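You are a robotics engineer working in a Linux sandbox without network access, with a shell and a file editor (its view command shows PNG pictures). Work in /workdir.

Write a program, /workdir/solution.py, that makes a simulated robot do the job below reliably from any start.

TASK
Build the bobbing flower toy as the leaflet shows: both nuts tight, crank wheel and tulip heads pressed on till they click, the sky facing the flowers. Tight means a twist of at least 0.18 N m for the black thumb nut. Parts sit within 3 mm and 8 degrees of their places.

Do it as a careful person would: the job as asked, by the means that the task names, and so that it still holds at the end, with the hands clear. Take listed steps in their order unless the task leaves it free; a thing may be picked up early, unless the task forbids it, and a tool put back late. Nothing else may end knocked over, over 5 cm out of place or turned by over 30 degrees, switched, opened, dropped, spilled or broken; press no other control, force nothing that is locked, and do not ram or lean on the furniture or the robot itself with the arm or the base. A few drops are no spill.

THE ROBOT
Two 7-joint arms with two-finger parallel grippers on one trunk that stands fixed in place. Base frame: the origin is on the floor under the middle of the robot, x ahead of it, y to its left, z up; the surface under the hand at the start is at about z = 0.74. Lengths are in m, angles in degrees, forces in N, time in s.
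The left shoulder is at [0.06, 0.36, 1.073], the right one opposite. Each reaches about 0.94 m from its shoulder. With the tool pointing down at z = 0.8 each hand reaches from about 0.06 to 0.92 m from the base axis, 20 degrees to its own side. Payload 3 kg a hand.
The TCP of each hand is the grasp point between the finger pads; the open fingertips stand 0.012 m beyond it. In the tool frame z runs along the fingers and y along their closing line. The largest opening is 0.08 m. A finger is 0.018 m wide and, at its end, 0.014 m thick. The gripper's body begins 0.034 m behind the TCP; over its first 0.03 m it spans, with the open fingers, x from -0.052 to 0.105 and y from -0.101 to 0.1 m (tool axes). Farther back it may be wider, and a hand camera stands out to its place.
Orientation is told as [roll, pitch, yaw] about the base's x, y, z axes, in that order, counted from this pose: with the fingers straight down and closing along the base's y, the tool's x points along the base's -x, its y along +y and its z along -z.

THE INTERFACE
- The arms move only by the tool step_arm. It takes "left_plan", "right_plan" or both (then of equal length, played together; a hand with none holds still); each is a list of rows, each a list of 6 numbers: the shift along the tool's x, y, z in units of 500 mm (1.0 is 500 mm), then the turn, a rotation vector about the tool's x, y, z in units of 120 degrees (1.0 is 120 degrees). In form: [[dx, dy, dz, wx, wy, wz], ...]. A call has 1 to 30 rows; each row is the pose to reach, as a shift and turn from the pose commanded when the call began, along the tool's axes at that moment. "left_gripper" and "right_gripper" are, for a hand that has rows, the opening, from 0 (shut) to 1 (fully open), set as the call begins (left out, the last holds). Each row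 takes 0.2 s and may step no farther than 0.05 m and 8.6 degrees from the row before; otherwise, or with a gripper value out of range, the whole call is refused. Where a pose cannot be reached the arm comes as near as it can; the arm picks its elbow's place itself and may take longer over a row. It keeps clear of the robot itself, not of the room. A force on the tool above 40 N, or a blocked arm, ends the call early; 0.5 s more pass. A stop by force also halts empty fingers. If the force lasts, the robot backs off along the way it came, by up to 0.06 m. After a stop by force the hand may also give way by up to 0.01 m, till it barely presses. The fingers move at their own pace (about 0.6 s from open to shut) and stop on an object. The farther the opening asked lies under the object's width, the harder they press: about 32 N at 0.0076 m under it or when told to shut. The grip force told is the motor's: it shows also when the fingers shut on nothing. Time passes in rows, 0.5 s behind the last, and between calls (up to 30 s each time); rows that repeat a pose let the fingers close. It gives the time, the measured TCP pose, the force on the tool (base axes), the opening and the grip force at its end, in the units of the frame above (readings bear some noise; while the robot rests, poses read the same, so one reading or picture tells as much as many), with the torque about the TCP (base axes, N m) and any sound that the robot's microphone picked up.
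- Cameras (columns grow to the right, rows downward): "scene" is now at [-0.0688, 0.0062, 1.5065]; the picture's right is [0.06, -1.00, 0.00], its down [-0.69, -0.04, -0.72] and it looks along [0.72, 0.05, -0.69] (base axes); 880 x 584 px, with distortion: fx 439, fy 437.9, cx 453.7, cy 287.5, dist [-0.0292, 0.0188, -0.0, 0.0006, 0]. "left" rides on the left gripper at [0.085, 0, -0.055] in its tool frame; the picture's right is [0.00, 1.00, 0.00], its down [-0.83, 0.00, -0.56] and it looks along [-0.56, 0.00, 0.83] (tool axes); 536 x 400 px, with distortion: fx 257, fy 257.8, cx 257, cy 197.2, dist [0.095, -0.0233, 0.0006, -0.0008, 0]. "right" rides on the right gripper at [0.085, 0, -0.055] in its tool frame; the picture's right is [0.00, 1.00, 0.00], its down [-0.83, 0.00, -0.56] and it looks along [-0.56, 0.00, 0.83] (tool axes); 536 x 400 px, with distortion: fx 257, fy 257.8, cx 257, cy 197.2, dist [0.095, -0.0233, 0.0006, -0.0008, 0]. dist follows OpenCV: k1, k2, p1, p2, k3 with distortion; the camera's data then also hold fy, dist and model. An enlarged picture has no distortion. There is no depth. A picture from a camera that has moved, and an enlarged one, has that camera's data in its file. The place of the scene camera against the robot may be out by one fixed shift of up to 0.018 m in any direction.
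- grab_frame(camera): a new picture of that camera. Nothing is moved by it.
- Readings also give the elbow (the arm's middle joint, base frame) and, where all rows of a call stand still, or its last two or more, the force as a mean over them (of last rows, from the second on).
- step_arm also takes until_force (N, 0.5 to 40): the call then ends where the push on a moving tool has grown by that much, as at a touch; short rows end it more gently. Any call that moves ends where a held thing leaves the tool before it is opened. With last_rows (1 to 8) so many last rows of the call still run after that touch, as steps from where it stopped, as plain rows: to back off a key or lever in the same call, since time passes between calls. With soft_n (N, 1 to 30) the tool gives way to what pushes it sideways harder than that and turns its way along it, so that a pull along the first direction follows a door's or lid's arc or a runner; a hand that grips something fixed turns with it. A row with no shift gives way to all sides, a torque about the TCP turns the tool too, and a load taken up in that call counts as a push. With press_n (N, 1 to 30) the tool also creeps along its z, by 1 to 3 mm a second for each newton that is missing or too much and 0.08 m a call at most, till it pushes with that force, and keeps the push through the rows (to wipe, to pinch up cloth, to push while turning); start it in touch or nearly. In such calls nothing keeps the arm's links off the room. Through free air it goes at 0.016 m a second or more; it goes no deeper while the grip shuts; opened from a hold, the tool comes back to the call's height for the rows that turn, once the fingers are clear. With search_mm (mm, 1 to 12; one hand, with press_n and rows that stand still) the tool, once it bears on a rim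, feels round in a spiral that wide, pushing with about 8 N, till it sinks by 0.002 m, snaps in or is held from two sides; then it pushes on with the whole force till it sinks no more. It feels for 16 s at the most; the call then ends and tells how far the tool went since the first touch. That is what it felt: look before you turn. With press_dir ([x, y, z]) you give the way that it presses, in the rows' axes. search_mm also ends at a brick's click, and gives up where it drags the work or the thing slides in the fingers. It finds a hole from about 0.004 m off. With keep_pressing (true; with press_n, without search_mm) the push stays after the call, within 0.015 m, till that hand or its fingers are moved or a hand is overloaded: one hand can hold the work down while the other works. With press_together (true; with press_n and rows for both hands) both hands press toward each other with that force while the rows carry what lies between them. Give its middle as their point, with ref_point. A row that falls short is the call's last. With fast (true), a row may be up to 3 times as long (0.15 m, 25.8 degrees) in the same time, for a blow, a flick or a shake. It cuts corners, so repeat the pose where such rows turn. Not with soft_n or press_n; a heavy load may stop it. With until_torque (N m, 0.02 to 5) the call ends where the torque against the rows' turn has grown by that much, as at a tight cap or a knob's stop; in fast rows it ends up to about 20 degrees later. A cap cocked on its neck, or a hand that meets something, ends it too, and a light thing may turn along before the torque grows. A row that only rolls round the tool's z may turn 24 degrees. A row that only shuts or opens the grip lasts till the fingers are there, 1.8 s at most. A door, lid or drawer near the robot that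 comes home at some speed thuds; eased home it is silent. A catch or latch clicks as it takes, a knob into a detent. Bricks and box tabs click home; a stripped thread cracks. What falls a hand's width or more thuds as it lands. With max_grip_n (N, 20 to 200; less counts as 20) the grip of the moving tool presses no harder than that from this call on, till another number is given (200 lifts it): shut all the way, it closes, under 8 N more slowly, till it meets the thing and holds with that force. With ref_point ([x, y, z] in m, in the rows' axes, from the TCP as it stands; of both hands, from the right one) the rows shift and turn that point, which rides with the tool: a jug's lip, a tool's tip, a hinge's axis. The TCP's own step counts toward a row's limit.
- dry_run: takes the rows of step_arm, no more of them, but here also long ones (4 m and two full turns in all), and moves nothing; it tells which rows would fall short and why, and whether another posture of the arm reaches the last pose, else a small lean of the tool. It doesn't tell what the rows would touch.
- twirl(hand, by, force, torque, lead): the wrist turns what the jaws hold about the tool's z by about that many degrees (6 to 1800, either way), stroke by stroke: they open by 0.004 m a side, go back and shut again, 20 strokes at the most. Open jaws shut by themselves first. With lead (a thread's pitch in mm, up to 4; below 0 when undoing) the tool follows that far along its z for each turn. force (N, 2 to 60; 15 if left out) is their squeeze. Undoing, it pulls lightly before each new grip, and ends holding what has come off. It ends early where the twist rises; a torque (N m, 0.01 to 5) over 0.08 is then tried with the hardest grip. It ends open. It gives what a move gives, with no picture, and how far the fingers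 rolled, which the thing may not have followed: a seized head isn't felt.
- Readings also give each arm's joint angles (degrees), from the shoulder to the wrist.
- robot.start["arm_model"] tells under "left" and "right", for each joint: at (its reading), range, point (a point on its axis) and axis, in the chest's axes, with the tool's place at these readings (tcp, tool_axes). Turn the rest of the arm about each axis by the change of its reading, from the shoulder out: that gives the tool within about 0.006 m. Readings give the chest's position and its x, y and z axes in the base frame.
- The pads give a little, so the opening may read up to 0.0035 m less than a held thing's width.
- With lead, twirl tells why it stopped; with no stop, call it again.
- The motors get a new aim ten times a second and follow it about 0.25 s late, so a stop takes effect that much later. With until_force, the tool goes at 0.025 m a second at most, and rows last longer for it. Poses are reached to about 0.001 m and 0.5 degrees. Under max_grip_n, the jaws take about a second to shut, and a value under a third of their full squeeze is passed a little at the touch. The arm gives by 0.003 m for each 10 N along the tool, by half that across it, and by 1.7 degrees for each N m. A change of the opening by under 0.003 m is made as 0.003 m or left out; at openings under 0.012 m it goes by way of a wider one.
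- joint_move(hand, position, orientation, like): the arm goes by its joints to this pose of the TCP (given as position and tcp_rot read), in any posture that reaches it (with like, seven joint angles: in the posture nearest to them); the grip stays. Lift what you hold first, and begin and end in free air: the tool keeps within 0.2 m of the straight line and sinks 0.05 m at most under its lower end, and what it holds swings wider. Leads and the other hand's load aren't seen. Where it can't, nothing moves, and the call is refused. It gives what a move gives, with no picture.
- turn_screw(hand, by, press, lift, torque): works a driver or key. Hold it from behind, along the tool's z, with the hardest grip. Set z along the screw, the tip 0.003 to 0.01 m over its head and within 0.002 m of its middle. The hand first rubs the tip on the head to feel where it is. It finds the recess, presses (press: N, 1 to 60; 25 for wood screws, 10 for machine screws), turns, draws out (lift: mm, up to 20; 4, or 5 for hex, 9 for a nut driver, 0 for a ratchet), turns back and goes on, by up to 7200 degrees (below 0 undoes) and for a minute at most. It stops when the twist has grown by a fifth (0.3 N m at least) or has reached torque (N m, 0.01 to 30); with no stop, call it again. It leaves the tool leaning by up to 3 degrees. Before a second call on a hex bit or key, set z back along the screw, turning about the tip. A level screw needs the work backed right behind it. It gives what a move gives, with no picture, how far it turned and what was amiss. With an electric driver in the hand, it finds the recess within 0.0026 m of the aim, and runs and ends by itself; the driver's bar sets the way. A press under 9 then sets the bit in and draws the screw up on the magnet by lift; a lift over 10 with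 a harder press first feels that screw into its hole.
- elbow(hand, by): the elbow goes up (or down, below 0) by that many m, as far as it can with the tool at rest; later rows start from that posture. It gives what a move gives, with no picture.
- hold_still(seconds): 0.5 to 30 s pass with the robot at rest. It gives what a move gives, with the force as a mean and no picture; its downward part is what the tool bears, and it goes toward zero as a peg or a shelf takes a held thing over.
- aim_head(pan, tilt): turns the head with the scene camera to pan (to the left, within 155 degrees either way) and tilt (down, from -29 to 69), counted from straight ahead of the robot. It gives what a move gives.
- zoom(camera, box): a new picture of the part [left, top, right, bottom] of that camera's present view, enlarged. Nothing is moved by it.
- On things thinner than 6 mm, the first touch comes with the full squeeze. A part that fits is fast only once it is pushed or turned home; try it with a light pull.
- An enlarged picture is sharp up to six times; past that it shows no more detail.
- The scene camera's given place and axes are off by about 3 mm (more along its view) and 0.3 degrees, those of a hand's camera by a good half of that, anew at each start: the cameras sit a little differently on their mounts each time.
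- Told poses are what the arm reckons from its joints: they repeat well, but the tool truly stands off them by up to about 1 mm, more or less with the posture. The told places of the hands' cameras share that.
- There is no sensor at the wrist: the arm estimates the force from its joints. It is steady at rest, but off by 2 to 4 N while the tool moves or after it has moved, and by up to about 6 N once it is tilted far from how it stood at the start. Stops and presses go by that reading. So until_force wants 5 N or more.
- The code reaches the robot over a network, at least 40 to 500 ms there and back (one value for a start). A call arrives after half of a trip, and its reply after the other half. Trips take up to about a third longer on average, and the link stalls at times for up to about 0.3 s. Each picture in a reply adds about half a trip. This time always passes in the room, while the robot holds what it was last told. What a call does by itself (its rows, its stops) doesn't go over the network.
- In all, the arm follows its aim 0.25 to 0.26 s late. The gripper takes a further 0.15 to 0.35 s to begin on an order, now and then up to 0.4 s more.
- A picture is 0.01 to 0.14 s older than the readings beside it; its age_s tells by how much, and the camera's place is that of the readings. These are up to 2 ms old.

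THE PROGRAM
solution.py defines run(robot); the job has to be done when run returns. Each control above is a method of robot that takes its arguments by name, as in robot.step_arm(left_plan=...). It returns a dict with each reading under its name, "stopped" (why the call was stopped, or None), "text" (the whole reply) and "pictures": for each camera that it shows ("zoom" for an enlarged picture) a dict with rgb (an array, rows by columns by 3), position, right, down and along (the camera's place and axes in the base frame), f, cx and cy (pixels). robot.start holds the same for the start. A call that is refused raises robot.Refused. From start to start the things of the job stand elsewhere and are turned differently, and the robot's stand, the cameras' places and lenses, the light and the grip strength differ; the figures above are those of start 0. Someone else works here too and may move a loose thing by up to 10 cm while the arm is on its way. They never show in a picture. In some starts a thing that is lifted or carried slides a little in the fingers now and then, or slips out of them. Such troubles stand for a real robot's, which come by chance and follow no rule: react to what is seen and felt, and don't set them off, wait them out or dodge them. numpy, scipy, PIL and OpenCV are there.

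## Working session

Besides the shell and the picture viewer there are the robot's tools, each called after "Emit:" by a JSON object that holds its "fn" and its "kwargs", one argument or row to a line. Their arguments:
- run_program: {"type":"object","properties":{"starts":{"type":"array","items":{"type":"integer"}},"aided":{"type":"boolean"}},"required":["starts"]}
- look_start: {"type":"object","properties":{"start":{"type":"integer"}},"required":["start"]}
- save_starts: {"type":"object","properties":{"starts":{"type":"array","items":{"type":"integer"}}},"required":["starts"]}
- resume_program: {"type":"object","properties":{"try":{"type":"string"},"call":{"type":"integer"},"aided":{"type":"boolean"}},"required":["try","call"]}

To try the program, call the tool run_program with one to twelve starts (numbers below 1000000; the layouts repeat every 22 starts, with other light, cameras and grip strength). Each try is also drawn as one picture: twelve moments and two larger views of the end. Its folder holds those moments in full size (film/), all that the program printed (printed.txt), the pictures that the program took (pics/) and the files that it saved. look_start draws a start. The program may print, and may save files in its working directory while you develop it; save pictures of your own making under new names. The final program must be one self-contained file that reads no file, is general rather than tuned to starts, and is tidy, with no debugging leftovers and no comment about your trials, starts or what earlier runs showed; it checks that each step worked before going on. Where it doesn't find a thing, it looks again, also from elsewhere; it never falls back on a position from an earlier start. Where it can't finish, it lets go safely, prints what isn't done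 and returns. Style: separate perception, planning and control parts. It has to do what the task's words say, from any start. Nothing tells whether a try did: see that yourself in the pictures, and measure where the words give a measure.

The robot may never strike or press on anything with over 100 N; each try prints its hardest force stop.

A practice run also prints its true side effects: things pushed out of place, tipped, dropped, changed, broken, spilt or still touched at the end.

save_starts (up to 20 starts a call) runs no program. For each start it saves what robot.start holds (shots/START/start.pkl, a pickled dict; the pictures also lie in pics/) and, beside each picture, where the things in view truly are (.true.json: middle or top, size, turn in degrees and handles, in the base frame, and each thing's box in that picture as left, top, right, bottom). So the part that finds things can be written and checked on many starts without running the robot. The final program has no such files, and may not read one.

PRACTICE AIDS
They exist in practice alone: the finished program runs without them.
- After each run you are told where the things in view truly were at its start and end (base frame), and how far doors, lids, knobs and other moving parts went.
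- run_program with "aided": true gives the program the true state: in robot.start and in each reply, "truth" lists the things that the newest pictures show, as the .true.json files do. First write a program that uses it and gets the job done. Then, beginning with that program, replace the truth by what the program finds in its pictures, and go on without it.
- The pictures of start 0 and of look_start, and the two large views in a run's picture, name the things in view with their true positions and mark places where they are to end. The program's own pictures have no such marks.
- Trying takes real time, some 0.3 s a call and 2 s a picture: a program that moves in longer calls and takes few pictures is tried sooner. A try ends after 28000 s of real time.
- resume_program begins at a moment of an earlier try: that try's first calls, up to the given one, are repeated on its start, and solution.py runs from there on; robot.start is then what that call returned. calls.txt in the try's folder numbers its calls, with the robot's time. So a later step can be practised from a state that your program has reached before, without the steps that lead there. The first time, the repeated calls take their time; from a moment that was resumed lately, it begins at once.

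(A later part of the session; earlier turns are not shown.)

```bash
cd /workdir && sed -n 305,515p src/50_planning.py
```

```text
    Spares: by how much the open fingers may stand wider than the part."""

    def __init__(self, pose, way=Z, length=0.015, cost=0.0, square=False, short=0.0, spares=(0.022, 0.013, 0.007)):
        self.pose, self.way, self.length, self.cost = pose, way, length, cost
        self.square, self.short, self.spares = square, short, spares


def first_station(thing, space):
    """Where a thing is taken. The sky leans back in its rack, and the closing fingers tip it forward."""
    if thing.kind is SKY and thing.root.kind is RACKS[2][0]:
        righted = thing.parent.pose @ SKY_RIGHTED
        return Station(righted, righted[:3, 2], 0.03, spares=(0.06,))
    if thing.stray:
        ways = [Z, *unit(grid((-1, 1), (0, -0.5, 0.5), (1, 0.25)))]
        return Station(thing.pose, max(ways, key=lambda way: min(0.003, *[
            space.gap(thing.shape.boxes, shift(way * length) @ thing.pose) for length in steps(0.02, 0.05, 0.01)])), 0.05)
    return Station(thing.pose, length=0.05 if thing.root.kind is BASE else 0.035 if thing.bottom > 0.004 else 0.015)


class Grip:
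    """How one hand stands at a part at a station, how wide it opens there and how it backs away when empty."""

    def __init__(self, side, tool, width, station, space, own):
        self.side, self.tool, self.width, self.station = side, tool, width, station
        self.opening, self.back, self.cost = None, None, np.inf
        carried = [shift(station.way * station.length * part) @ tool for part in (0.33, 0.67, 1)]
        body = min(space.body_gap(side, tool), own.gap(HAND_BOXES, tool))
        if min(body, space.gap(finger_boxes(width), tool)) < LEAST_GAP or np.isinf(strain(side, carried[-1])):
            return
        fingers = {}
        for spare in station.spares:
            opening = min(width + spare, WIDE_OPEN)
            boxes = finger_boxes(opening)
            if lowest(boxes, tool) > 0.001:
                fingers[opening] = min(space.gap(boxes, tool), own.gap(boxes, tool) + 0.001)
        if not fingers or max(fingers.values()) < LEAST_GAP:
            return
        self.opening = max(fingers, key=fingers.get)
        gap = min(body, fingers[self.opening], *(space.hand_gap(side, T, width) for T in carried))
        for way in (-tool[:3, 2], unit(Z - tool[:3, 2]), Z):
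            poses = [shift(way * length) @ tool for length in (0.012, 0.025, 0.04, 0.055)]
            if gap >= LEAST_GAP and np.isfinite(strain(side, poses[-1])):
                cost = tightness(min(gap, *(min(space.hand_gap(side, T, self.opening), own.gap(HAND_BOXES, T),
                                                own.gap(finger_boxes(self.opening), T) + 0.001) for T in poses)))
                cost += overreach(side, poses[-1]) / 0.002
                if cost < self.cost - 0.2:
                    self.cost, self.back = cost, way * 0.055
                if cost < tightness(gap) + 0.2:
                    break
        self.cost += overreach(side, carried[-1]) / 0.002


def grasps(holds, bites=()):
    """Tool poses in a part's frame all round each hold's closing line, with their widths and costs.

    With bites (mm) come further ones, in which the fingertips' corners reach only so far past the hold."""
    nips = [(quarter @ at_mm(0, 0, bite - 12 * np.cos(np.radians(lean)) - 9 * np.sin(np.radians(abs(lean)))) @ turn(Y, lean),
             (13 - bite) / 4) for quarter in spins(Y, 90) for lean in steps(-60, 60, 15) for bite in bites]
    all_round, found = [(T, 0) for T in spins(Y, 15)] + nips, []
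    for point, line, width, cost, *only in holds:
        way = only[0] if only else np.cross(unit(np.cross(line, Z if abs(line[2]) < 0.9 else X)), line)
        frame = at_mm(*point)
        frame[:3, :3] = np.column_stack([np.cross(line, way), line, way])
        found += [(frame @ T @ flip, width * MM, cost + extra)
                  for T, extra in all_round[:1 if only else None] for flip in (STANDING, HALF_TURN)]
    return tuple(np.array(column, float) for column in zip(*found))


NO_GRASPS = (np.zeros((0, 4, 4)), np.zeros(0), np.zeros(0))


@functools.cache
def all_grasps(kind):
    """Every grasp by which a part can be taken at a pinch."""
    poses, widths, costs = grasps(kind.holds + kind.makeshifts, (3.5, 6, 10))
    sound = Space([kind.shape.cloud]).admits(poses, widths + 0.007)
    return poses[sound], widths[sound], costs[sound]


def station_costs(kind, options, station, space, hands=HANDS, screened=True):
    """A first guess of what it costs to be at a station, for each hand, grasp and twin."""
    poses, widths, costs = options
    tools = station.pose @ kind.twins[None] @ poses[:, None]
    strains = np.array([strain(side, tools) + (0 if side in hands else np.inf) for side in HANDS])
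    tips = lowest(finger_boxes(0.02), tools)
    able = (tips > 0.001) & (lowest(HAND_BOXES, tools) > LEAST_GAP) & np.isfinite(strains).any(axis=0)
    if station.square:
        able &= -tools[..., :3, 2] @ station.way > np.cos(np.radians(5))
    if screened:
        able[able] = space.admits(tools[able], widths[np.nonzero(able)[0]] + min(station.spares))
    return np.where(able, strains, np.inf) + costs[:, None] / 2 + 0.5 * (tips < 0.0018) + station.cost + space.aversion(tools)


def in_hands_way(points):
    """Which of these points in the tool's frame lie close to the hand, or where its fingers pass as they open."""
    swept = FINGER_BOXES + np.array([[(0, -0.1, 0), (0, 0.1, 0)]])
    boxes, margins = np.vstack([HAND_BOXES, swept]), np.array([0.008] * len(HAND_BOXES) + [0.002] * len(swept))
    return (abs(points[:, None] - boxes.mean(axis=1)) < np.ptp(boxes, axis=1) / 2 + margins[:, None]).all(axis=2).any(axis=1)


def twist_cost(pick, place):
    """What it costs to roll the wrist a long way round between two grips."""
    return max(abs(posture(pick.side, pick.tool)[1] - posture(place.side, place.tool)[1]) - 120, 0) / 50


def plan_carries(kind, options, layers, space, holding=None, hands=HANDS):
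    """The cheapest chain of carries through one station of each layer, as pairs of grips; or None.

    The options are the grasps to choose from. A part that is in a hand already comes with holding: (side, tool pose
    in the part's frame, width). Clearances are checked closely only for the chain in the lead."""
    if not all(layers):
        return None
    if holding:
        options = [np.concatenate([column, [own]]) for column, own in zip(options, (*holding[1:], 0))]
    poses, widths, _ = options
    stations = [station for layer in layers for station in layer]
    table = np.array([station_costs(kind, options, station, space, hands, layer in (layers[0], layers[-1])).astype(np.float32)
                      for layer in layers for station in layer])
    grips, own, cloud, weighed = {}, {}, kind.shape.cloud, set()
    if holding:
        cloud = cloud[~in_hands_way(apply(inverse(holding[1]), cloud))]
        table[0], table[1:, 1 - HANDS.index(holding[0]), -1] = np.inf, np.inf
        table[0, HANDS.index(holding[0]), -1, 0] = 0
        grips[0, HANDS.index(holding[0]), len(poses) - 1, 0] = None
    cheapest = table.min(axis=-1).reshape(len(stations), -1)
    numbers = np.split(np.arange(len(stations)), np.cumsum([len(layer) for layer in layers[:-1]]))

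    def surcharge(entry, cost):
        table[entry] += cost
        cheapest[entry[0], entry[1] * len(poses) + entry[2]] = table[entry[:3]].min()

    for _ in range(2500):
        chain = cheapest_chain(cheapest, numbers)
        if chain is None:
            return None
        entries = [(index, *divmod(column, len(poses))) for index, column in chain]
        entries = [(*entry, int(table[entry].argmin())) for entry in entries]
        unchecked = [entry for entry in entries if entry not in grips]
        if not unchecked:
            carries = list(zip(entries[::2], entries[1::2]))
            twists = {a: twist_cost(grips[a], grips[b]) for a, b in carries if grips[a] and a not in weighed}
            if not any(twists.values()):
                return [(grips[a], grips[b]) for a, b in carries]
            for entry in filter(twists.get, twists):
                weighed.add(entry)
                surcharge(entry, twists[entry])
        for index, hand, grasp, twin in unchecked:
            station = stations[index]
            if index not in own:
                own[index] = Space([apply(station.pose, cloud)])
            grip = Grip(HANDS[hand], station.pose @ kind.twins[twin] @ poses[grasp], widths[grasp], station, space, own[index])
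            grips[index, hand, grasp, twin] = grip
            surcharge((index, hand, grasp, twin), grip.cost)
            if np.isinf(grip.cost):
                break
    return None


def cheapest_chain(costs, layers):
    """Through one station of each layer, keeping a grasp (column) from each to the next: [(station, column), ...]."""
    total, trail = np.zeros(1), []
    for here, there in zip(layers, layers[1:]):
        taken = total[:, None] + costs[here]
        brought = taken.min(axis=0) + costs[there]
        trail.append((here[taken.argmin(axis=0)], there, brought.argmin(axis=1)))
        total = brought.min(axis=1)
    if not np.isfinite(total).any():
        return None
    station, chain = layers[-1][total.argmin()], []
    for origins, there, columns in reversed(trail):
        column = int(columns[np.flatnonzero(there == station)[0]])
        chain = [(int(origins[column]), column), (int(station), column)] + chain
        station = origins[column]
    return chain


def standoff(grip, load, space):
    """The tool pose at which a load waits before it goes to its station: straight out, or else back toward the arm."""
    near = shift(grip.station.way * grip.station.length) @ grip.tool
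    return max((within_reach(grip.side, shift(STANDOFF * unit(way)) @ near) for way in (grip.station.way, grip.back)),
               key=lambda T: min(space.hand_gap(grip.side, T, grip.width, load), 0.01))


def handiness(points, space):
    """What it costs to take a part that covers these points (the last axis but one), for want of room and reach."""
    middle = points.mean(axis=-2)
    stretch = np.hypot(middle[..., 0] - SHOULDERS["left"][0], abs(middle[..., 1]) - SHOULDERS["left"][1])
    crowding = (np.maximum(0.05 - space.room(points).min(axis=-1), 0) / 0.025) ** 2
    on_table = (points[..., 0].min(axis=-1) > 0.515) & (abs(points[..., 1]).max(axis=-1) < 0.5)
    return np.where(on_table, crowding + (np.maximum(stretch - 0.7, 0) / 0.05) ** 2, np.inf)


def free_places(shape, T, space, cost=0.0):
    """Stations for a part that stands like that, at the two handiest free spots of the table."""
    T = shift(-apply(T, shape.middle) * (1, 1, 0)) @ T
    spots = grid(steps(0.56, 0.76, 0.02), steps(-0.4, 0.4, 0.02))
    points = spots[:, None] + shadow(apply(T, shape.cloud), 0.3, max(shape.radius / 10, 0.004))
    costs = handiness(points, space) + np.hypot(spots[:, 0] - 0.58, spots[:, 1]) * 6
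    costs[space.room(points).min(axis=1) < 0.01] = np.inf
    for _ in range(2):
        k = costs.argmin()
        if np.isfinite(costs[k]):
            yield Station(shift(*spots[k], 0) @ T, cost=cost + costs[k] / 2)
            costs[np.linalg.norm(spots - spots[k], axis=1) < 0.1] = np.inf


def resting_places(kind, rests, space):
    """Stations where a part can be put down to be taken anew."""
    return [station for T, period in rests for yaw in range(0, period, 45)
            for station in free_places(kind.shape, turn(Z, yaw) @ T, space)]
```

```bash
cd /workdir && sed -n 1,380p src/70_job.py
```

```text
# ======================================================================================================
# The job
# ======================================================================================================

PARKED = {"left": tool_pose((0.40, 0.55, 1.0), -25), "right": tool_pose((0.40, -0.55, 1.0), 25)}
WAITING = {"left": tool_pose((0.62, 0.42, 0.97), -25), "right": tool_pose((0.62, -0.42, 0.97), 25)}
PARKED_JOINTS = [-22, -25, -8, 152, -4, 53, -51]
HOVER = 0.005
PATIENCE = 4800.0   # after so many seconds no further attempt is begun


def ball(centre, radius):
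    return centre + radius * np.vstack([np.eye(3), -np.eye(3)])


def corners_of(things, margin=0.008):
    return np.vstack([ball(corner, margin) for thing in things for corner in apply(thing.pose, thing.shape.corners)])


def nearly_at(thing, pose):
    return norm(apply(pose, thing.shape.corners) - apply(thing.pose, thing.shape.corners)) < 0.03


class Handler:
    """Finds things, takes them, carries them and puts them down.

    upset:     something has gone wrong, and the hands and the table have yet to be seen to.
    stuck:     at this step, there has been no way for the part before.
    failures:  for each failed attempt at this step, the tool poses that it led to."""

    def __init__(self, robot):
        self.rig, self.world = Rig(robot), World()
        self.arms, self.upset, self.stuck, self.aims, self.failures = self.rig.arms, False, False, [], []

    # ---- Getting about

    def space(self, arm=None, without=(), aloof=False):
        """What there is to keep clear of; for a given arm, the other arm too, and by a wide berth if it is to keep aloof."""
        clouds = self.world.clouds([*without, arm and arm.load])
        if arm:
            clouds.append(arm_cloud(arm.other.side, arm.other.pose))
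        if aloof:
            clouds.append(forearm_reserve(arm.other.side, arm.other.pose, arm.other.elbow))
        return Space(clouds, sum(self.failures[1:], []))

    def travel(self, arm, goal, opening=None, tolerance=0.012):
        """Takes a hand to a pose by a clear way."""
        space, hand = self.space(arm), (arm.opening if opening is None else opening, arm.load)
        stretches = (route(arm.side, arm.pose, goal, self.space(arm, aloof=True), *hand)
                     or route(arm.side, arm.pose, goal, space, *hand))
        if stretches is None and space.hand_gap(arm.side, arm.pose, *hand) < 0.02:
            arm.line(way_out(arm.side, arm.pose, space, arm.opening, arm.load), 0.005, until_force=12)
            stretches = route(arm.side, arm.pose, goal, space, *hand)
        if stretches is None:
            raise Hindrance(f"there is no clear way for the {arm.side} hand")
        poses = [T for stretch in stretches for T in stretch + stretch[-1:]]
        arm.run(poses + poses[-1:] * 2, opening)
        if norm(at(arm.pose) - at(goal)) > tolerance:
            raise Hindrance(f"the {arm.side} hand fell short of its goal")

    def retire(self, arm):
        """Takes a hand out of the way, and brings its elbow up again, as that wanders from move to move.

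        A hand with a load stays over the table."""
        place = WAITING[arm.side] if arm.load else PARKED[arm.side]
        if norm(at(arm.pose) - at(place)) > 0.02:
            self.travel(arm, place, None if arm.load else WIDE_OPEN, 0.15)
        for _ in range(0 if arm.load else 3):
            if abs(arm.joints - PARKED_JOINTS).max() > 25 and not arm.unwind(PARKED[arm.side], PARKED_JOINTS):
                arm.raise_elbow()

    def park(self, *arms):
        """Retires hands. Where the arms hinder each other, the upper hand rises, and then both go as they can."""
        try:
            for arm in arms:
                self.retire(arm)
        except Hindrance:
            upper, lower = sorted(self.arms.values(), key=lambda arm: -arm.pose[2, 3])
            if not upper.engaged and upper.pose[2, 3] < 1.2:
                upper.line(within_reach(upper.side, shift(0, 0, min(1.24 - upper.pose[2, 3], 0.1)) @ upper.pose), 0.02)
            for arm in (upper, lower):
                with contextlib.suppress(Hindrance):
                    if not arm.engaged:
                        self.retire(arm)
            for arm in arms:
                self.retire(arm)

    def recover(self):
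        """Backs the hands out of wherever they were working, and looks at everything anew."""
        for arm in sorted(self.arms.values(), key=lambda arm: arm.load is None):
            if arm.engaged and arm.load:
                station = arm.engaged.station
                if arm.line(shift(station.way * station.length) @ arm.pose, 0.004, until_force=15):
                    arm.engaged = None
            if arm.engaged:
                self.withdraw(arm)
            if arm.load:
                arm.raise_elbow()
        self.survey()
        self.upset = False
        for arm in self.arms.values():
            if arm.load and arm.load.doubts > 2 and arm.load.kind.steady:
                self.lay_down(arm)
            elif arm.load and arm.load.doubts > 1:
                self.park(arm)

    # ---- Looking

    def overview(self):
        (x, y), (dx, dy) = WORK_AREA
        return self.rig.look("scene", np.vstack([grid((x - dx, x + dx), (y - dy, y + dy), [TABLE]), (x + dx, y, TABLE + 0.25)]))

    def calibrate_hand(self, arm):
        """Finds how a hand's camera sits, from its own fingers seen against the table."""
        for x, y in ((0.52, 0.33), (0.48, 0.25), (0.56, 0.4)):
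            T = tool_pose((x, y * np.sign(SHOULDERS[arm.side][1]), 1.02), lean=-12)
            arm.run(glide(arm.side, arm.pose, T, 0.04) + [T] * 4, WIDE_OPEN)
            view = self.rig.look(arm.side, apply(arm.pose, grid((-0.02, 0.02), (-0.06, 0.06), [0])))
            error = mount_error(view, arm.fingers)
            if error is not None:
                self.rig.sensors[arm.side].error = error @ arm.pose[:3, :3]
                arm.run(glide(arm.side, arm.pose, PARKED[arm.side], 0.04))
                return
        raise Mishap(f"the {arm.side} camera doesn't show its fingers")

    def calibrate_head(self):
        """Finds how the head's camera sits, from the toy's base as a hand's camera sees it."""
        base, arm = self.world.base, self.arms["right"]
        if not find(self.world, base, [self.overview()]):
            raise Mishap("the base isn't in sight")
        head = self.rig.look("scene", corners_of([base], 0.02), 0.015)
        rough, views = base.pose, []
        for yaw in (0, 70):
            T = shift(base.middle[0], base.middle[1], 1.0) @ turn(Z, yaw) @ shift(-0.14, 0, 0) @ DOWN
            self.travel(arm, within_reach(arm.side, T))
            views.append(self.rig.look(arm.side, corners_of([base], 0.03)))
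        self.park(arm)
        if not track(self.world, base, views, spread=(10, 10, 1, 0.2, 0.2, 10)):
            raise Mishap("the base isn't in sight")
        self.rig.sensors["scene"].error += at(base.pose) - at(rough)
        head.origin = head.origin + at(base.pose) - at(rough)
        fixed = Guess(base.shape, base.pose, base.pose, np.zeros(6))
        fit([fixed], [head])
        self.rig.sensors["scene"].error += fixed.camera_shifts["scene"]

    def survey(self):
        """Brings the place of everything on the table up to date, as the head sees it."""
        self.park(*[arm for arm in self.arms.values() if not arm.load])
        world, views = self.world, [self.overview()]
        missing = [root for root in world.things if root.parent is None
                   and (not root.known or (in_sight(world, root, views[0]) and not track(world, root, views)))]
        for root in missing:
            if root.kind.holds:
                root.forget()
        for root in missing:
            find(world, root, views)

    def look_about(self, area):
        """Pictures of an area from above and from several sides, the hands' first."""
        (x, y), half = area
        points, views = grid((x - half[0], x + half[0]), (y - half[1], y + half[1]), (TABLE, TABLE + 0.1)), []
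        for side, yaw, dip in (("right", 65, 52), ("right", 140, 68), ("left", -65, 52), ("left", -140, 68)):
            arm = self.arms[side]
            T = within_reach(side, looking(np.array([x, y, TABLE + 0.02]), yaw, dip, 0.42))
            if not arm.other.load and route(side, arm.pose, T, self.space(arm), WIDE_OPEN):
                self.park(arm.other)
                self.travel(arm, T, WIDE_OPEN, 0.05)
                views.append(self.rig.look(side, points, 0.001))
        self.park(*self.arms.values())
        return views + [self.rig.look("scene", points, 0.002)]

    def locate(self, root, likely=()):
        """Makes sure of a thing that is lost or hasn't been found: searches the table piece by piece from near by."""
        if root.known and not root.lost:
            return
        likely = [*likely, root.pose] if root.known else likely
        hints = [np.clip(point[:2], (0.6, -0.48), (0.85, 0.48)) for point in (root.middle if root.known else None, root.last_seen)
                 if point is not None]
        spots = grid((0.63, 0.83), (-0.12, 0.12, -0.36, 0.36))
        root.forget()
        searched, best = [], None
        for spot in hints + sorted(spots, key=lambda spot: norm(spot - hints[-1]) if hints else 0):
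            if all(norm(spot - other) > 0.06 for other in searched):
                searched.append(spot)
                area = (spot, (0.14, 0.14))
                near = [T for T in likely if norm(at(T)[:2] - spot) < 0.15]
                best = better(best, search_anyhow(self.world, root, self.look_about(area), area, near), 0)
                if trusted(best) and best.support > 0.72 - 0.03 * len(searched):
                    break
        if not settle_fallen(self.world, root, best):
            raise Mishap(f"the {root.kind.name} can't be found")

    def sight(self, thing, arm):
        """Corrects a standing thing's pose with a hand's camera."""
        world, root = self.world, thing.root
        views = [self.rig.look(arm.side, corners_of([thing], 0.012 if thing is root else 0.025))]
        if arm.engaged and not in_sight(world, thing, views[0]):
            return
        stem = next((part for part in world.moving_parts() if part.kind in STEMS and thing.rides_on(part)), None)
        if stem:
            track_stem(world, stem, views)
        elif not track(world, root, views) and not (arm.engaged and thing is not root):
            if root.kind.holds:
                root.forget()
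            raise Mishap(f"the {root.kind.name} isn't where it was")
        if thing not in (root, stem):
            guess = refit(world, thing, views, SEATED if root is world.base else (1, 1, 0.3, 2, 2, 2))
            if not trusted(guess):
                thing.forget()
                raise Mishap(f"the {thing.kind.name} isn't where it was")
            thing.pose = guess.pose

    def sight_load(self, arm):
        """Looks how a load lies in the fingers; with the head too, if the hand's own camera leaves a doubt."""
        world, thing = self.world, arm.load
        views = [self.rig.look(arm.side, corners_of([thing], 0.015))]
        if not track_held(world, thing, arm.pose, views, convincing):
            track_held(world, thing, arm.pose, views + [self.rig.look("scene", corners_of([thing], 0.04), 0.0025)])

    def eyes_on(self, arm, scope, things):
        """The cameras to watch a hand's work with: its own, and the head's or the other hand's, brought to the side."""
        helper, first = arm.other, self.rig.camera(arm.side).origin
        shapes = [(thing.shape, thing.pose) for thing in things]
        others = self.world.placed(things) + arm.links
        by_head = 0.6 * view_worth(self.rig.camera("scene").origin, scope, first, shapes, others + helper.links)
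        if not helper.engaged:
            space = self.space(helper, aloof=True)
            for worth, T in lookouts(helper.side, scope, first, shapes, others, space)[:3]:
                if worth > max(by_head, 0.1) and route(helper.side, helper.pose, T, space, WIDE_OPEN):
                    self.aims.append(T)
                    self.travel(helper, T, WIDE_OPEN, np.inf)
                    return [arm.side, helper.side]
        return [arm.side, "scene"] if by_head > 0.1 else [arm.side]

    # ---- Taking and letting go

    def plan(self, thing, goals):
        """The first carry of a chain that brings a thing to one of the goals, or None.

        If it can, it takes the usual grasps; and it puts the thing down on the way rather than stretch an arm to the utmost."""
        kind, space = thing.kind, self.space(without=[thing])
        holding = thing.parent.holding if isinstance(thing.parent, Arm) else None
        for usual in (True, False):
            rests, last_resort = kind.rests[:kind.steady if usual or not kind.steady else None], None
            for direct in (True, False):
                layers = [[first_station(thing, space)], *([] if direct else [resting_places(kind, rests, space)]), goals]
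                chain = plan_carries(kind, grasps(kind.holds) if usual else all_grasps(kind), layers, space, holding)
                if chain and all(overreach(grip.side, grip.tool) < 0.001 for grips in chain for grip in grips if grip):
                    return chain[0]
                last_resort = last_resort or chain
            if last_resort:
                return last_resort[0]
        return None

    def reach_for(self, thing, grip):
        """Brings the open fingers round a thing."""
        arm, believed, self.aims = self.arms[grip.side], thing.pose, [grip.tool]

        def tool():
            return thing.kind.like(thing.pose, believed) @ inverse(believed) @ grip.tool

        if not arm.other.engaged:
            self.park(arm.other)
        if abs(arm.joints[2]) > 45:
            self.park(arm)
        self.travel(arm, shift(grip.back) @ grip.tool, grip.opening)
        self.sight(thing, arm)
        if norm(at(tool()) - at(grip.tool)) > 0.015:
            raise Mishap(f"the {thing.kind.name} has been moved")
        arm.line(shift(grip.back * 0.8) @ tool(), settle=False)
        arm.engaged = grip
        arrived = arm.line(tool(), until_force=8)
        self.sight(thing, arm)
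        if not arrived or norm(at(tool()) - at(arm.pose)) > 0.005:
            raise Mishap(f"the fingers didn't get round the {thing.kind.name}")
        if norm(at(tool()) - at(arm.pose)) > 0.001:
            arm.line(tool(), 0.002, until_force=8)
        return arm

    def pinch(self, thing, grip):
        arm = self.reach_for(thing, grip)
        if not arm.grip(grip.width):
            raise Mishap(f"the fingers didn't close on the {thing.kind.name}")
        return arm

    def take(self, thing, grip):
        arm = self.pinch(thing, grip)
        thing.attach(arm, grip.station.pose if thing.kind is SKY else None)
        arm.load, arm.load_width = thing, arm.opening
        arm.line(shift(grip.station.way * grip.station.length) @ arm.pose, 0.006, settle=False)
        arm.engaged = None

    def withdraw(self, arm, parent=None):
        """Opens the fingers and backs away."""
        grip, arm.engaged = arm.engaged, None
        if arm.load:
            arm.load.attach(parent)
            arm.load = None
        arm.set_opening(grip.opening)
        arm.line(shift(grip.back) @ arm.pose, 0.008)

    def carry(self, grip):
        """Carries the load till it hangs in front of its station. False if it has slid in the fingers on the way."""
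        arm, station, self.aims = self.arms[grip.side], grip.station, [grip.tool]
        self.travel(arm, standoff(grip, arm.load, self.space(arm)))
        self.sight_load(arm)
        if self.has_slid(arm.load, grip):
            return False
        arm.engaged = grip
        if not arm.line(shift(station.way * station.length) @ self.tool_for(arm.load, station.pose), until_force=8):
            raise Mishap(f"the {arm.side} hand met something on its way")
        return True

    def tool_for(self, thing, pose):
        """The tool pose that puts a held thing at that pose or at the nearest of its twins."""
        return thing.kind.like(pose, thing.pose) @ inverse(thing.local)

    def has_slid(self, thing, grip):
        change = inverse(grip.tool) @ self.tool_for(thing, grip.station.pose)
        return norm(at(change)) > 0.005 or norm(turn_vector(change)) > (13 if thing.kind is LEAF else 7)

    def bring(self, thing, seat):
        """Fetches a thing, by way of the table where one carry won't do, till it hangs in front of its seat."""
        goals = seat.stations()
        for _ in range(8):
            carry = self.plan(thing, goals)
            if carry is None:
                self.unblock(thing, seat)
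                raise Mishap(f"no hand can bring the {thing.kind.name} to its place as things stand")
            pick, place = carry
            if pick:
                self.take(thing, pick)
            if self.carry(place):
                if place.station in goals:
                    return thing.parent
                self.put_down(thing.parent)
        raise Mishap(f"the {thing.kind.name} doesn't get to its place")

    def put_down(self, arm):
        thing, pose = arm.load, arm.engaged.station.pose
        arm.line(shift(0, 0, -0.002) @ self.tool_for(thing, pose), 0.0015, until_force=6)
        thing.pose = thing.kind.like(pose, thing.pose)
        self.withdraw(arm)

    # ---- Holding and sliding what stands on the table

    def grips_on(self, root, holds, goal, arm=None):
        """How a hand can hold a thing that stands by itself, where it is and at a goal; or None."""
        whole = Kind(root.kind.name, self.world.group_shape(root), [])
        hands = [arm.side] if arm else [side for side in HANDS if not self.arms[side].load]
        space = self.space(arm, self.world.group(root))
        chain = holds and plan_carries(whole, grasps(holds), [[Station(root.pose)], [Station(goal)]], space, hands=hands)
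        return chain[0] if chain else None

    def slide(self, root, goal, holds, anyhow=False):
        """Moves a thing along the table with all that rides on it, unless it stands there nearly; tells whether it has."""
        if nearly_at(root, goal) and not anyhow:
            return False
        grips = self.grips_on(root, holds, goal)
        if not grips:
            raise Mishap(f"no hand can get hold of the {root.kind.name}")
        motion = inverse(root.pose) @ goal
        arm = self.pinch(root, grips[0])
        start, goal, held = root.pose, root.pose @ motion, inverse(root.pose) @ arm.pose
        count = 1 + int(max(norm(at(goal) - at(start)) / 0.004, norm(turn_vector(inverse(start) @ goal)) / 1.5))
        arm.run([between(start, goal, min(k / count, 1)) @ held for k in range(1, count + 3)])
        root.pose, arm.engaged = goal, grips[1]
        self.withdraw(arm)
        self.sight(root, arm)
        return True

    def shunt(self, test):
        """Slides the toy to another site, at which a plan passes the test; tells whether there is one."""
        world, base = self.world, self.world.base
        start, holds = base.pose, handholds(world, base)
        for site in other_sites(start, self.space(without=world.group(base))):
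            base.pose = site
            passed = test()
```

```bash
cd /workdir && sed -n 381,732p src/70_job.py; cat src/80_steps.py
```

```text
            base.pose = start
            if passed and self.grips_on(base, holds, site):
                return self.slide(base, site, holds)
        return False

    # ---- Dealing with parts that have fallen or slid

    def lay_down(self, arm):
        """Gets rid of a load on a free spot of the table, by touch. It will have to be found again."""
        thing, space = arm.load, self.space(without=[arm.load])
        chain = plan_carries(thing.kind, NO_GRASPS, [[Station(thing.pose)], lowering_places(thing, space)], space, arm.holding)
        if not chain:
            raise Mishap(f"the {thing.kind.name} can't be laid down")
        grip = chain[0][1]
        self.travel(arm, shift(0, 0, 0.05) @ grip.tool)
        arm.engaged = grip
        arm.line(shift(0, 0, -0.002) @ grip.tool, 0.003, until_force=6)
        self.withdraw(arm)
        thing.forget()

    def give_room(self, thing):
        """Slides the toy away from a part that lies close beside it, or round if the part lies on it; tells whether it has."""
        world, base = self.world, self.world.base
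        space, toy = self.space(without=[thing, *world.group(base)]), world.group_shape(base, [thing]).cloud
        if thing.stray:
            return self.slide(base, presenting(thing, base.pose, toy, space), handholds(world, base))
        close = room_around(base.shape, base.pose, apply(thing.pose, thing.shape.cloud)[:, :2]) < 0.06
        return close and self.slide(base, away_from(thing, base.pose, space), handholds(world, base))

    def rake(self, thing):
        """Pushes a part to a handier place with shut fingers."""
        push = raking(thing, self.space(without=[thing]))
        if not push:
            raise Mishap(f"no hand gets at the {thing.kind.name}")
        side, first, last = push
        arm, self.aims = self.arms[side], [first]
        self.park(arm.other)
        arm.set_opening(0)
        self.travel(arm, shift(0, 0, 0.035) @ first)
        if arm.line(first, 0.003, until_force=8):
            thing.pose = last @ inverse(first) @ thing.pose
            arm.line(last, 0.004, until_force=12)
        arm.line(shift(0, 0, 0.035) @ arm.pose, 0.006)
        self.travel(arm, PARKED[side], tolerance=0.15)
        arm.set_opening(WIDE_OPEN)

    def rescue(self, thing):
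        """Gets a part that is out of its rack to lie in the open."""
        for _ in range(0 if thing.parent in self.world.racks else 4):
            if not isinstance(thing.parent, Arm):
                self.locate(thing)
                grip, held = rescuing_grip(thing, self.space(without=[thing])) or (None, None)
                if grip:
                    self.take(thing, grip)
                    thing.attach(thing.parent, thing.parent.pose @ held)
            if isinstance(thing.parent, Arm):
                self.lay_down(thing.parent)
                return
            if not self.give_room(thing):
                self.rake(thing)
            thing.forget()

    def unblock(self, thing, seat):
        """Moves the toy or the part, as there is no way for the part to its seat."""
        toy_first, self.stuck = self.stuck or thing.parent in self.world.racks, True
        if not (toy_first and self.shunt(lambda: self.plan(thing, seat.stations()))):
            self.rescue(thing)


class Seat:
    """A part's place: its pose on its host, the way out of it and how deep the part goes in (mm).

    mouth:  where the two first meet, in the part's frame.
    spin:   if the part may be turned anyhow about its x axis, the step in which that is tried.
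    sinks:  how much farther the part may go in by itself.
    bites:  how far out the part stands when it begins to need screwing or pressing.
    drops:  from how high the part may be let fall where the hand can't take it all the way.
    pause:  how far in front of the seat the part waits to be measured.
    watch:  how far above the mouth, and how far around, the cameras watch it."""

    def __init__(self, host, local, depth, mouth=((0, 0, 0),), way=Z, spin=360, square=False, sinks=0, bites=0, drops=(0,),
                 pause=8, watch=(0, 48)):
        self.host, self.local, self.local_way, self.spin, self.square = host, local, way, spin, square
        self.depth, self.mouth, self.sinks, self.bites, self.drops, self.pause, self.watch = (
            np.array(size) * MM for size in (depth, mouth, sinks, bites, drops, pause, watch))

    @property
    def pose(self):
        return self.host.pose @ self.local

    @property
    def way(self):
        return self.pose[:3, :3] @ self.local_way

    @property
    def entrance(self):
        return apply(self.pose, self.mouth) + self.way * self.depth

    @property
    def scope(self):
        return self.entrance.mean(axis=0) + self.way * self.watch[0], self.watch[1]

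    def stations(self):
        return [Station(shift(self.way * drop) @ self.pose @ T, self.way, self.depth - drop + self.pause,
                        drop / self.depth * 2, self.square, drop) for T in spins(X, self.spin) for drop in self.drops]

    def nearest(self, thing):
        """The seated pose that comes nearest to how the thing stands."""
        pose = thing.kind.like(self.pose, thing.pose)
        return pose @ turn(X, heading((pose[:3, :3].T @ thing.pose[:3, 1])[1:]) * (self.spin < 360))

    def misfit(self, thing):
        """How far the thing stands out of the seat, beside it (m) and askew (degrees); leaves are turned later."""
        seated = self.nearest(thing)
        off = thing.middle - apply(seated, thing.shape.middle)
        out = off @ self.way
        askew = turn_vector(inverse(seated) @ thing.pose)[:2 if thing.kind is LEAF else 3]
        return max(out, min(0, out + self.sinks)), norm(off - out * self.way), norm(askew)

    def holds(self, thing):
        out, beside, askew = self.misfit(thing)
        return out < 0.003 and beside < 0.004 and askew < 7


class Builder(Handler):
    """Puts the toy together."""

    def measure(self, arm, thing, seat, eyes):
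        """Measures a held thing and its seat together, with two cameras or, if the second is no help, with the hand's own."""
        (centre, radius), fingers = seat.scope, ball(at(arm.pose), 0.015)
        points = np.vstack([*[ball(point, 0.03) for point in seat.entrance], ball(centre, radius - 0.018), fingers])
        views = [self.rig.look(name, points, 0.0003 if name == arm.side else 0.0025) for name in eyes]
        if not any(track_at_seat(self.world, thing, arm.pose, seat.host, seat.entrance.mean(axis=0), views[:count])
                   for count in range(len(views), 0, -1)):
            raise Mishap(f"the {thing.kind.name} can't be made out at its place")

    def line_up(self, arm, thing, seat, eyes):
        """Brings a held thing just in front of its seat. Gives the tool pose at which it will be home."""
        for _ in range(3):
            self.measure(arm, thing, seat, eyes)
            if self.has_slid(thing, arm.engaged):
                raise Mishap(f"the {thing.kind.name} has slid in the fingers")
            home = seat.nearest(thing) @ inverse(thing.local)
            hover = shift(seat.way * (seat.depth + HOVER)) @ home
            change = inverse(arm.pose) @ hover
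            aside = norm(np.cross(at(hover) - at(arm.pose), seat.way))
            arm.line(hover, 0.004, until_force=8)
            if aside < 0.0035 and norm(turn_vector(change)) < 3:
                break
        return home

    def insert(self, arm, thing, seat, home):
        """Puts a held thing into its seat, as far as the hand can go; on a rim, the hand feels for the hole."""
        short = arm.engaged.station.short + seat.bites

        def lacking():
            return (at(arm.pose) - at(home)) @ seat.way - short

        clicks = self.rig.clicks
        arm.line(shift(seat.way * (short - 0.001)) @ home, 0.0015, until_force=7)
        if lacking() > 0.003 and arm.engaged.station.short < 0.008:
            arm.press(-seat.way, 9, search_mm=3)
        if lacking() > 0.003 and self.rig.clicks == clicks:
            raise Mishap(f"the {thing.kind.name} doesn't go in")

    def release(self, arm, seat):
        """From here on the load counts as a part of the toy, so the hand won't draw it out again."""
        if arm.load:
            arm.load.attach(seat.host)
            arm.load = None

    def click_on(self, arm, thing, seat, clicks):
        """Presses a part on, no harder than it takes to hear one click more than so many."""
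        for force in (12, 17, 22, 26, 30, 30):
            if self.rig.clicks == clicks:
                arm.press(-seat.way, force, rows=8)
        arm.press(-seat.way, 1, rows=8)
        self.release(arm, seat)
        thing.pose = seat.nearest(thing)
        if self.rig.clicks == clicks:
            raise Mishap(f"the {thing.kind.name} doesn't click")

    def screw(self, arm, nut, seat):
        """Runs a nut down and tightens it; a weak grip may slip before the firmer twist is reached."""
        self.release(arm, seat)
        if not any(arm.twirl(1200, 15, 0.12) for _ in range(4)):
            raise Mishap("the nut doesn't run down")
        nut.pose = seat.nearest(nut)
        if not any(arm.twirl(120, 60, torque) for torque in (0.27, 0.27, 0.27, 0.21)):
            raise Mishap("the nut doesn't get tight")

    def steady(self, arm):
        """Holds the toy by its deck."""
        base = self.world.base
        grips = self.grips_on(base, handholds(self.world, base), base.pose, arm)
        if not grips:
            raise Mishap("the toy can't be steadied")
        self.pinch(base, grips[0])

    def check(self, thing, seat, eyes):
        """Looks whether a thing that was let go sits in its seat."""
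        world = self.world
        stems = [part for part in world.moving_parts() if part.kind in STEMS]
        views = [self.rig.look(name, corners_of([thing, *stems], 0.02), 0.0015) for name in eyes]
        track(world, world.base, views, [thing], TOY_PLAY, 0.015)
        for stem in stems:
            track_stem(world, stem, views)
        if seat.bites and thing.kind is not NUT:
            return
        spun = spins(Z, 15)[:3] if thing.kind is NUT else spins(X, 360 if seat.spin == 360 else 30)
        poses = [shift(seat.way * out) @ thing.pose @ T for T in spun for out in (0, 0.006)]
        believed = thing.pose
        if not track_seated(world, thing, poses, views):
            thing.forget()
            raise Mishap(f"the {thing.kind.name} isn't in its place")
        if not seat.holds(thing):
            raise Mishap(f"the {thing.kind.name} doesn't sit right")
        thing.pose = believed if thing in stems else seat.nearest(thing)

    def regrip(self, thing, seat):
        """Takes hold again of a part that is on the toy but not yet fast."""
        here = Station(thing.pose, seat.way, 0.003, square=seat.square)
        chain = plan_carries(thing.kind, grasps(thing.kind.holds), [[here], [here]], self.space(without=[thing]))
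        if not chain:
            raise Mishap(f"no hand can get hold of the {thing.kind.name}")
        return self.pinch(thing, chain[0][0])

    def install(self, thing, seat):
        """Puts a part in its seat, going on from wherever an earlier attempt has left it."""
        self.locate(thing.root, [seat.pose])
        out, beside, askew = seat.misfit(thing)
        begun = not isinstance(thing.parent, Arm) and out < seat.bites + 0.0025 and beside < 0.003 and askew < 7
        if begun:
            thing.attach(seat.host)
            if not seat.bites:
                return
        clicks = self.rig.clicks
        arm = self.regrip(thing, seat) if begun else self.bring(thing, seat)
        eyes = self.eyes_on(arm, seat.scope, [thing, seat.host])
        home = None if begun else self.line_up(arm, thing, seat, eyes)
        if thing.kind is CRANK:
            self.steady(arm.other)
        if not begun:
            self.insert(arm, thing, seat, home)
        if thing.kind is NUT:
            self.screw(arm, thing, seat)
        elif seat.bites:
            self.click_on(arm, thing, seat, clicks)
        self.withdraw(arm, seat.host)
        if arm.other.engaged:
            self.withdraw(arm.other)
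        thing.pose = seat.nearest(thing)
        self.check(thing, seat, eyes)
        self.park(arm.other)

    def straighten(self, leaf):
        """Turns a flower by its head till its leaves stand along the toy again; pressing the heads on spins them."""
        world, stem = self.world, leaf.parent
        for _ in range(3):
            self.park(*self.arms.values())
            views = [self.rig.look("scene", corners_of([stem], 0.04), 0.002)]
            if not (track_stem(world, stem, views) and track_leaf(world, leaf, views)):
                raise Mishap("the leaves can't be made out")
            askew = heading((inverse(world.base.pose) @ LEAF.like(leaf.pose, world.base.pose))[:3, 0])
            if abs(askew) < 4:
                return
            height = at(next(part for part in world.group(stem) if part.kind in TULIPS).local)[2] / MM + 17
            self.slide(stem, stem.pose @ turn(Z, -askew), axial_holds(34, {height: 0}, [T[:3, 1] for T in spins(Z, 15)[:12]]), True)

    def make_room(self, thing, seat):
        """Slides the toy and the racks to where the hands can reach what comes next."""
        world = self.world
        base, (cradle, _, sky_rack, _) = world.base, world.racks
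        toy = world.group_shape(base).cloud

        def goal(root, chooser, *arguments):
            return chooser(*arguments, self.space(without=world.group(root)))

        def slide(root, *choice):
            self.slide(root, goal(root, *choice), handholds(world, root))

        def rack_swings():
            swung = goal(sky_rack, swung_in, sky_rack, base.pose, toy)
            return nearly_at(sky_rack, swung) or self.grips_on(sky_rack, handholds(world, sky_rack), swung)

        if thing.kind is NUT:
            slide(cradle, giving_way, cradle, cradle.home)
        if thing.kind is NUT or (thing.kind is WALL and len(world.group(base)) > 1):
            slide(base, building_site, base.pose)
        if thing.kind is FENCE and thing.parent is sky_rack and (rack_swings() or self.shunt(rack_swings)):
            slide(sky_rack, swung_in, sky_rack, base.pose, toy)
        if thing.kind in (TOADSTOOL, FENCE, SKY) and thing.parent in world.racks:
            slide(base, finishing_site, "right" if thing.kind is TOADSTOOL else "left", thing.kind,
                  first_station(thing, self.space()).pose, seat.local, base.pose, toy)

    def prepare(self):
        """Calibrates the cameras and finds the things on the table."""
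        for arm in self.arms.values():
            self.calibrate_hand(arm)
        self.calibrate_head()
        self.survey()
        for rack in self.world.racks:
            self.locate(rack)

    def persist(self, tries, step, *arguments):
        """Tries a step till it has worked, and tells whether it has."""
        for _ in range(tries):
            try:
                if self.upset:
                    self.recover()
                step(*arguments)
                return True
            except Mishap as mishap:
                print(f"Trouble: {mishap}.")
                self.failures.append(self.aims)
                self.upset, self.aims = True, []
                for arm in self.arms.values():
                    if arm.load:
                        arm.load.doubts += 1
        return False

    def add(self, thing, seat):
        """Does one step of the leaflet, and tells whether it is done."""
        self.failures, self.stuck = [], False
        self.persist(4, self.make_room, thing, seat)
        for _ in range(12):
            if self.rig.readings["time"] > PATIENCE or not self.persist(2, lambda: self.locate(thing.root, [seat.pose])):
                return False
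            if self.persist(1, self.install, thing, seat):
                return True
        return False

    def put_away(self):
        """Lays down what the hands still hold, and takes them clear."""
        for arm in self.arms.values():
            if arm.load:
                self.lay_down(arm)
        self.park(*self.arms.values())

    def build(self):
        """Builds the toy, and tells which parts aren't in place."""
        left = list(leaflet_steps(self.world))
        going = self.persist(3, self.prepare)
        while going and left:
            thing, seat = left[0]
            if thing.kind is TOADSTOOL:
                for leaf in self.world.of_kind(LEAF):
                    self.persist(3, self.straighten, leaf)
            going = self.add(thing, seat)
            left = left[going:]
        self.persist(3, self.put_away)
        return [thing.kind.name for thing, _ in left]


def handholds(world, root):
    """Where the toy or a rack can be pinched, as it now stands, to slide it or to steady it."""
    riders = [thing for thing in world.group(root, [root]) if not thing.stray]
    if root is world.base and world.of_kind(DECK)[0] in riders:
        return [((x, 0, z), Y, 55.7, abs(x) / 200) for x in (-118, -105, -60, 0, 60, 105, 118) for z in (98, 102)]
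    if root is world.base:
        walls = [wall.local[0, 3] / MM for wall in riders if wall.kind is WALL]
        return ([((x, 0, z), Y, 55.2, (z - 60) / 33) for x in walls for z in (60, 70, 80)]
                + [((*stud, z), T[:3, 1], 6, 3 + z / 100) for stud in STUDS for z in (90, 100) for T in spins(Z, 30)[:6]])
    cradle, wall_rack, sky_rack, stem_rack = world.racks
    if root is cradle:
        return [((x, -12, 34), X, 10, 0) for x in (-82, 82)]
    if root is sky_rack:
        return [(apply(fence.local, point * MM) / MM, *rest) for fence in riders if fence.kind is FENCE
                for point, *rest in (picket_hold(-1, slant, 31) for slant in (27, 33))]
    return [((x, 0, 26), Y, 49.6, abs(x) / 100) for x in (-80, -46, 0, 46, 80) if root is stem_rack]


def leaflet_steps(world):
    """The parts in the leaflet's order, each with its seat. In the toy's frame x runs to the right and y away."""
    base = world.base
    (camshaft,), (deck,), (crank,), (toadstool,), (fence,), (sky,) = map(
        world.of_kind, (CAMSHAFT, DECK, CRANK, TOADSTOOL, FENCE, SKY))
    stems, tulips = ([world.of_kind(kind)[0] for kind in kinds] for kinds in (STEMS, TULIPS))
    for wall, x in zip(world.of_kind(WALL), (-115, 115)):
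        yield wall, Seat(base, at_mm(x, 0, 6), 14, [(0, -20, 0), (0, 20, 0)])
    yield camshaft, Seat(base, at_mm(0, 0, 60), 38, [(-115, 0, -5), (115, 0, -5)], spin=15)
    yield deck, Seat(base, at_mm(0, 0, 92), 25, [(*stud, 0) for stud in STUDS])
    for nut, stud in zip(world.of_kind(NUT), STUDS):
        yield nut, Seat(base, at_mm(*stud, 104), 13, square=True, bites=6.3)
    yield crank, Seat(base, at_mm(125, 0, 60), 15.5, way=X, spin=45, bites=3)
    for k in (2, 0, 1):
        yield stems[k], Seat(base, at_mm(52 * (k - 1), 0, 81), 37, sinks=12)
    for k, leaf in zip((2, 0, 1), world.of_kind(LEAF)):
        yield leaf, Seat(stems[k], at_mm(0, 0, STEM_LENGTHS[k] - 44), 44, drops=(0, 10, 20, 28))
    for k in (2, 0, 1):
        yield tulips[k], Seat(stems[k], at_mm(0, 0, STEM_LENGTHS[k] - 11), 11, bites=5.5)
    yield toadstool, Seat(base, at_mm(-85, -48, 6), 14, drops=(0, 5), pause=20)
    yield fence, Seat(base, at_mm(30, -50, 6), 14, [(-30, 0, 0), (30, 0, 0)], drops=(0, 5))
    yield sky, Seat(base, SKY_SLOT, 14, [(-45, 0, 0), (45, 0, 0)], drops=(0, 5), pause=30, watch=(100, 140))


def run(robot):
    undone = Builder(robot).build()
    print(f"Not done: {', '.join(undone)}." if undone else "The toy is built.")
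```

```bash
cd /workdir && cat /tmp/t3.py | head -40; cat /tmp/t4.py; grep -n "picket_hold" -A8 src/25_things.py | head -60; cat tools/top.py | head -30
```

```text
exec(open('/workdir/tools/dry.py').read().split("if __name__")[0])
import pickle
def load(run,cp):
    S=pickle.load(open(f'/workdir/runs/{run}/cp_{cp}.pkl','rb')); w=World()
    for t,(T,p,more) in zip(w.things,S['things']):
        t.local=T; t.parent=None if p is None else w.things[p]; vars(t).update(more)
    return w
def P(T): return (at(T)*1000).round(1).tolist(), round(heading(T[:3,0]),1)
for cp in ('i17','i18'):
    w=load('051_start305',cp); r=w.racks[2]; print(cp,P(r.pose),P(r.home),'base',P(w.base.pose), 'leaflet',[P(t.pose) for t in w.of_kind(LEAFLET)])
b=Dry(w); b.on=True
sky=w.of_kind(SKY)[0]; seat=list(leaflet_steps(w))[18][1]
w.base.pose=shift(-.005,.09,0)@w.base.pose
space=b.space(without=[sky]); st=first_station(sky,space)
opts=grasps(SKY.holds)
c0=station_costs(SKY,opts,st,space,['left'])[0,:,0]
tools=st.pose@opts[0]
print('finite at pick',np.isfinite(c0).sum(), 'min stretch',posture('left',tools)[0].min())
for k in np.argsort(c0)[:25]:
    g=Grip('left',tools[k],opts[1][k],st,space,Space([apply(st.pose,SKY.shape.cloud)]))
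    print(k,(at(opts[0][k])*1000).round(),PS(tools[k]),round(c0[k],1),np.round(posture('left',tools[k]),3),g.cost,[ (round(float(station_costs(SKY,opts,s,space,['left'])[0,k,0]),1), round(float(posture('left',s.pose@opts[0][k])[0]),3)) for s in seat.stations()])
print('----')
fin=np.flatnonzero(np.isfinite(c0)); own=Space([apply(st.pose,SKY.shape.cloud)])
ok=[k for k in fin if np.isfinite(Grip('left',tools[k],opts[1][k],st,space,own).cost)]
print(len(ok),'grips ok at pick; odd:',[k for k in ok if k%2], 'finite odd', [k for k in fin if k%2])
s=seat.stations()[0]
for k in sorted(ok,key=lambda k:posture('left',s.pose@opts[0][k])[0])[:12]:
    T=s.pose@opts[0][k]
    print(k,(at(opts[0][k])*1000).round(),PS(tools[k]),np.round(posture('left',tools[k]),3),'| place',np.round(posture('left',T),3),float(strain('left',T)),'body',round(space.body_gap('left',T),4),space.admits(T[None],np.array([.013])))
for k in (286,288,316):
    T=tools[k]
    print(k,'carried',[np.round(posture('left',shift(st.way*.03)@T),4)], 'backs',[np.round(posture('left',shift(w*.055)@T),4) for w in (-T[:3,2],Z)], 'body',space.body_gap('left',T))
exec(open('/tmp/t3.py').read().split("for cp in")[0])
for run,cp,ks in (('051_start305','i18',(18,)),('051_start305','i17',(17,18))):
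    w=load(run,cp); homes=[r.home for r in w.racks]; b=Dry(w); b.on=True
    for r,h in zip(w.racks,homes): r.home=h
    S=list(leaflet_steps(w))
    for k in ks:
        th,seat=S[k]; b.stuck=False; t=time.time()
        try: b.make_room(th,seat)
        except Mishap as e: print(e)
        m,T=b.carry_all(th,seat,True); b.out.append(th.kind.name+':'+m+f' {time.time()-t:.0f}s'); th.attach(seat.host,T)
    print(' '.join(b.out),flush=True)
45:def picket_hold(end, slant, lean):
46-    """A hold across the corners of an end picket: one fingertip reaches into the gap beside it, as far as it goes."""
47-    (sin, cos), (flat, steep) = ((np.sin(a), np.cos(a)) for a in np.radians([slant, lean]))
48-    ahead, overlap = np.array([-end * sin, cos, 0]), 8 * sin - 0.6
49-    corner = (60 * end, 0, 43.5 - overlap * steep / flat) + ahead * (6 * sin - 3 * cos + overlap)
50-    way = ahead * flat - Z * steep
51-    return (corner - 12 * way - 9 * (ahead * steep + Z * flat), np.array([cos, end * sin, 0]), 12 * cos + 6 * sin,
52-            abs(60 - lean) / 15 + (33 - slant) / 6, way)
53-
--
96:             [picket_hold(end, slant, lean) for end in SIDES for slant in (27, 33) for lean in (60, 52, 45)],
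97-             [((0, 0, 27), Z, 53.7, 1), ((0, 0, 7), X, 60, 1)] + [((x, 0, 24), Y, 6, 1.5) for x in (0, 55, -55)], steady=0)
98-SKY = Kind("sky", sky_shape(), [(turn(X, 90), 360), (turn(X, -90), 360)],
99-           holds=[(apply(turn(Y, at_arch), 96 * Z) + 98 * Z, Y, 6, abs(at_arch) / 18, apply(turn(Y, at_arch + lean), -Z))
100-                  for at_arch in steps(-60, 60, 7.5) for lean in steps(-40, 40, 5)],
101-           makeshifts=[((84 * side, 0, z), Y, 6, 3) for side in SIDES for z in (60, 110)], steady=0)
102-STEM_LENGTHS = (122, 146, 100)
103-STEMS = [stem_kind(f"{name} stem", length) for name, length in zip(("medium", "long", "short"), STEM_LENGTHS)]
104-TULIPS = [tulip_kind("red tulip", RED), tulip_kind("yellow tulip", YELLOW), tulip_kind("purple tulip", PURPLE)]
import sys; sys.path.insert(0,'/workdir/tools')
from worlds import *
from PIL import Image
from mont import mont
COL=[(90,110,130),(190,150,90),(0,0,0),(0,130,40),(130,230,40),(0,0,255),(255,130,0),(255,0,0),(255,255,0),(160,0,220),(255,255,255),(80,200,255),(200,200,200)]
def top(w,text='',extra=(),s=400):
    im=np.full((int(.62*s),int(1.1*s),3),(60,75,95),'u1'); Q=[]
    for sh,T in w.placed()+list(extra): Q+=[(q[:,2].mean(),q,p) for q,p in zip(apply(T,sh.quads),sh.paint)]
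    for _,q,p in sorted(Q,key=lambda x:x[0]): cv2.fillConvexPoly(im,(np.c_[(.55-q[:,1])*s,(1.1-q[:,0])*s]*16).astype('i4'),COL[p],8,4)
    cv2.line(im,(0,int(.6*s)),(2000,int(.6*s)),(255,200,0)); cv2.putText(im,text,(3,14),0,.5,(255,255,0)); return Image.fromarray(im)
if __name__=='__main__': mont([top(world(n),str(n),s=340) for n in range(22)],'/workdir/pics/a.png',5)
```

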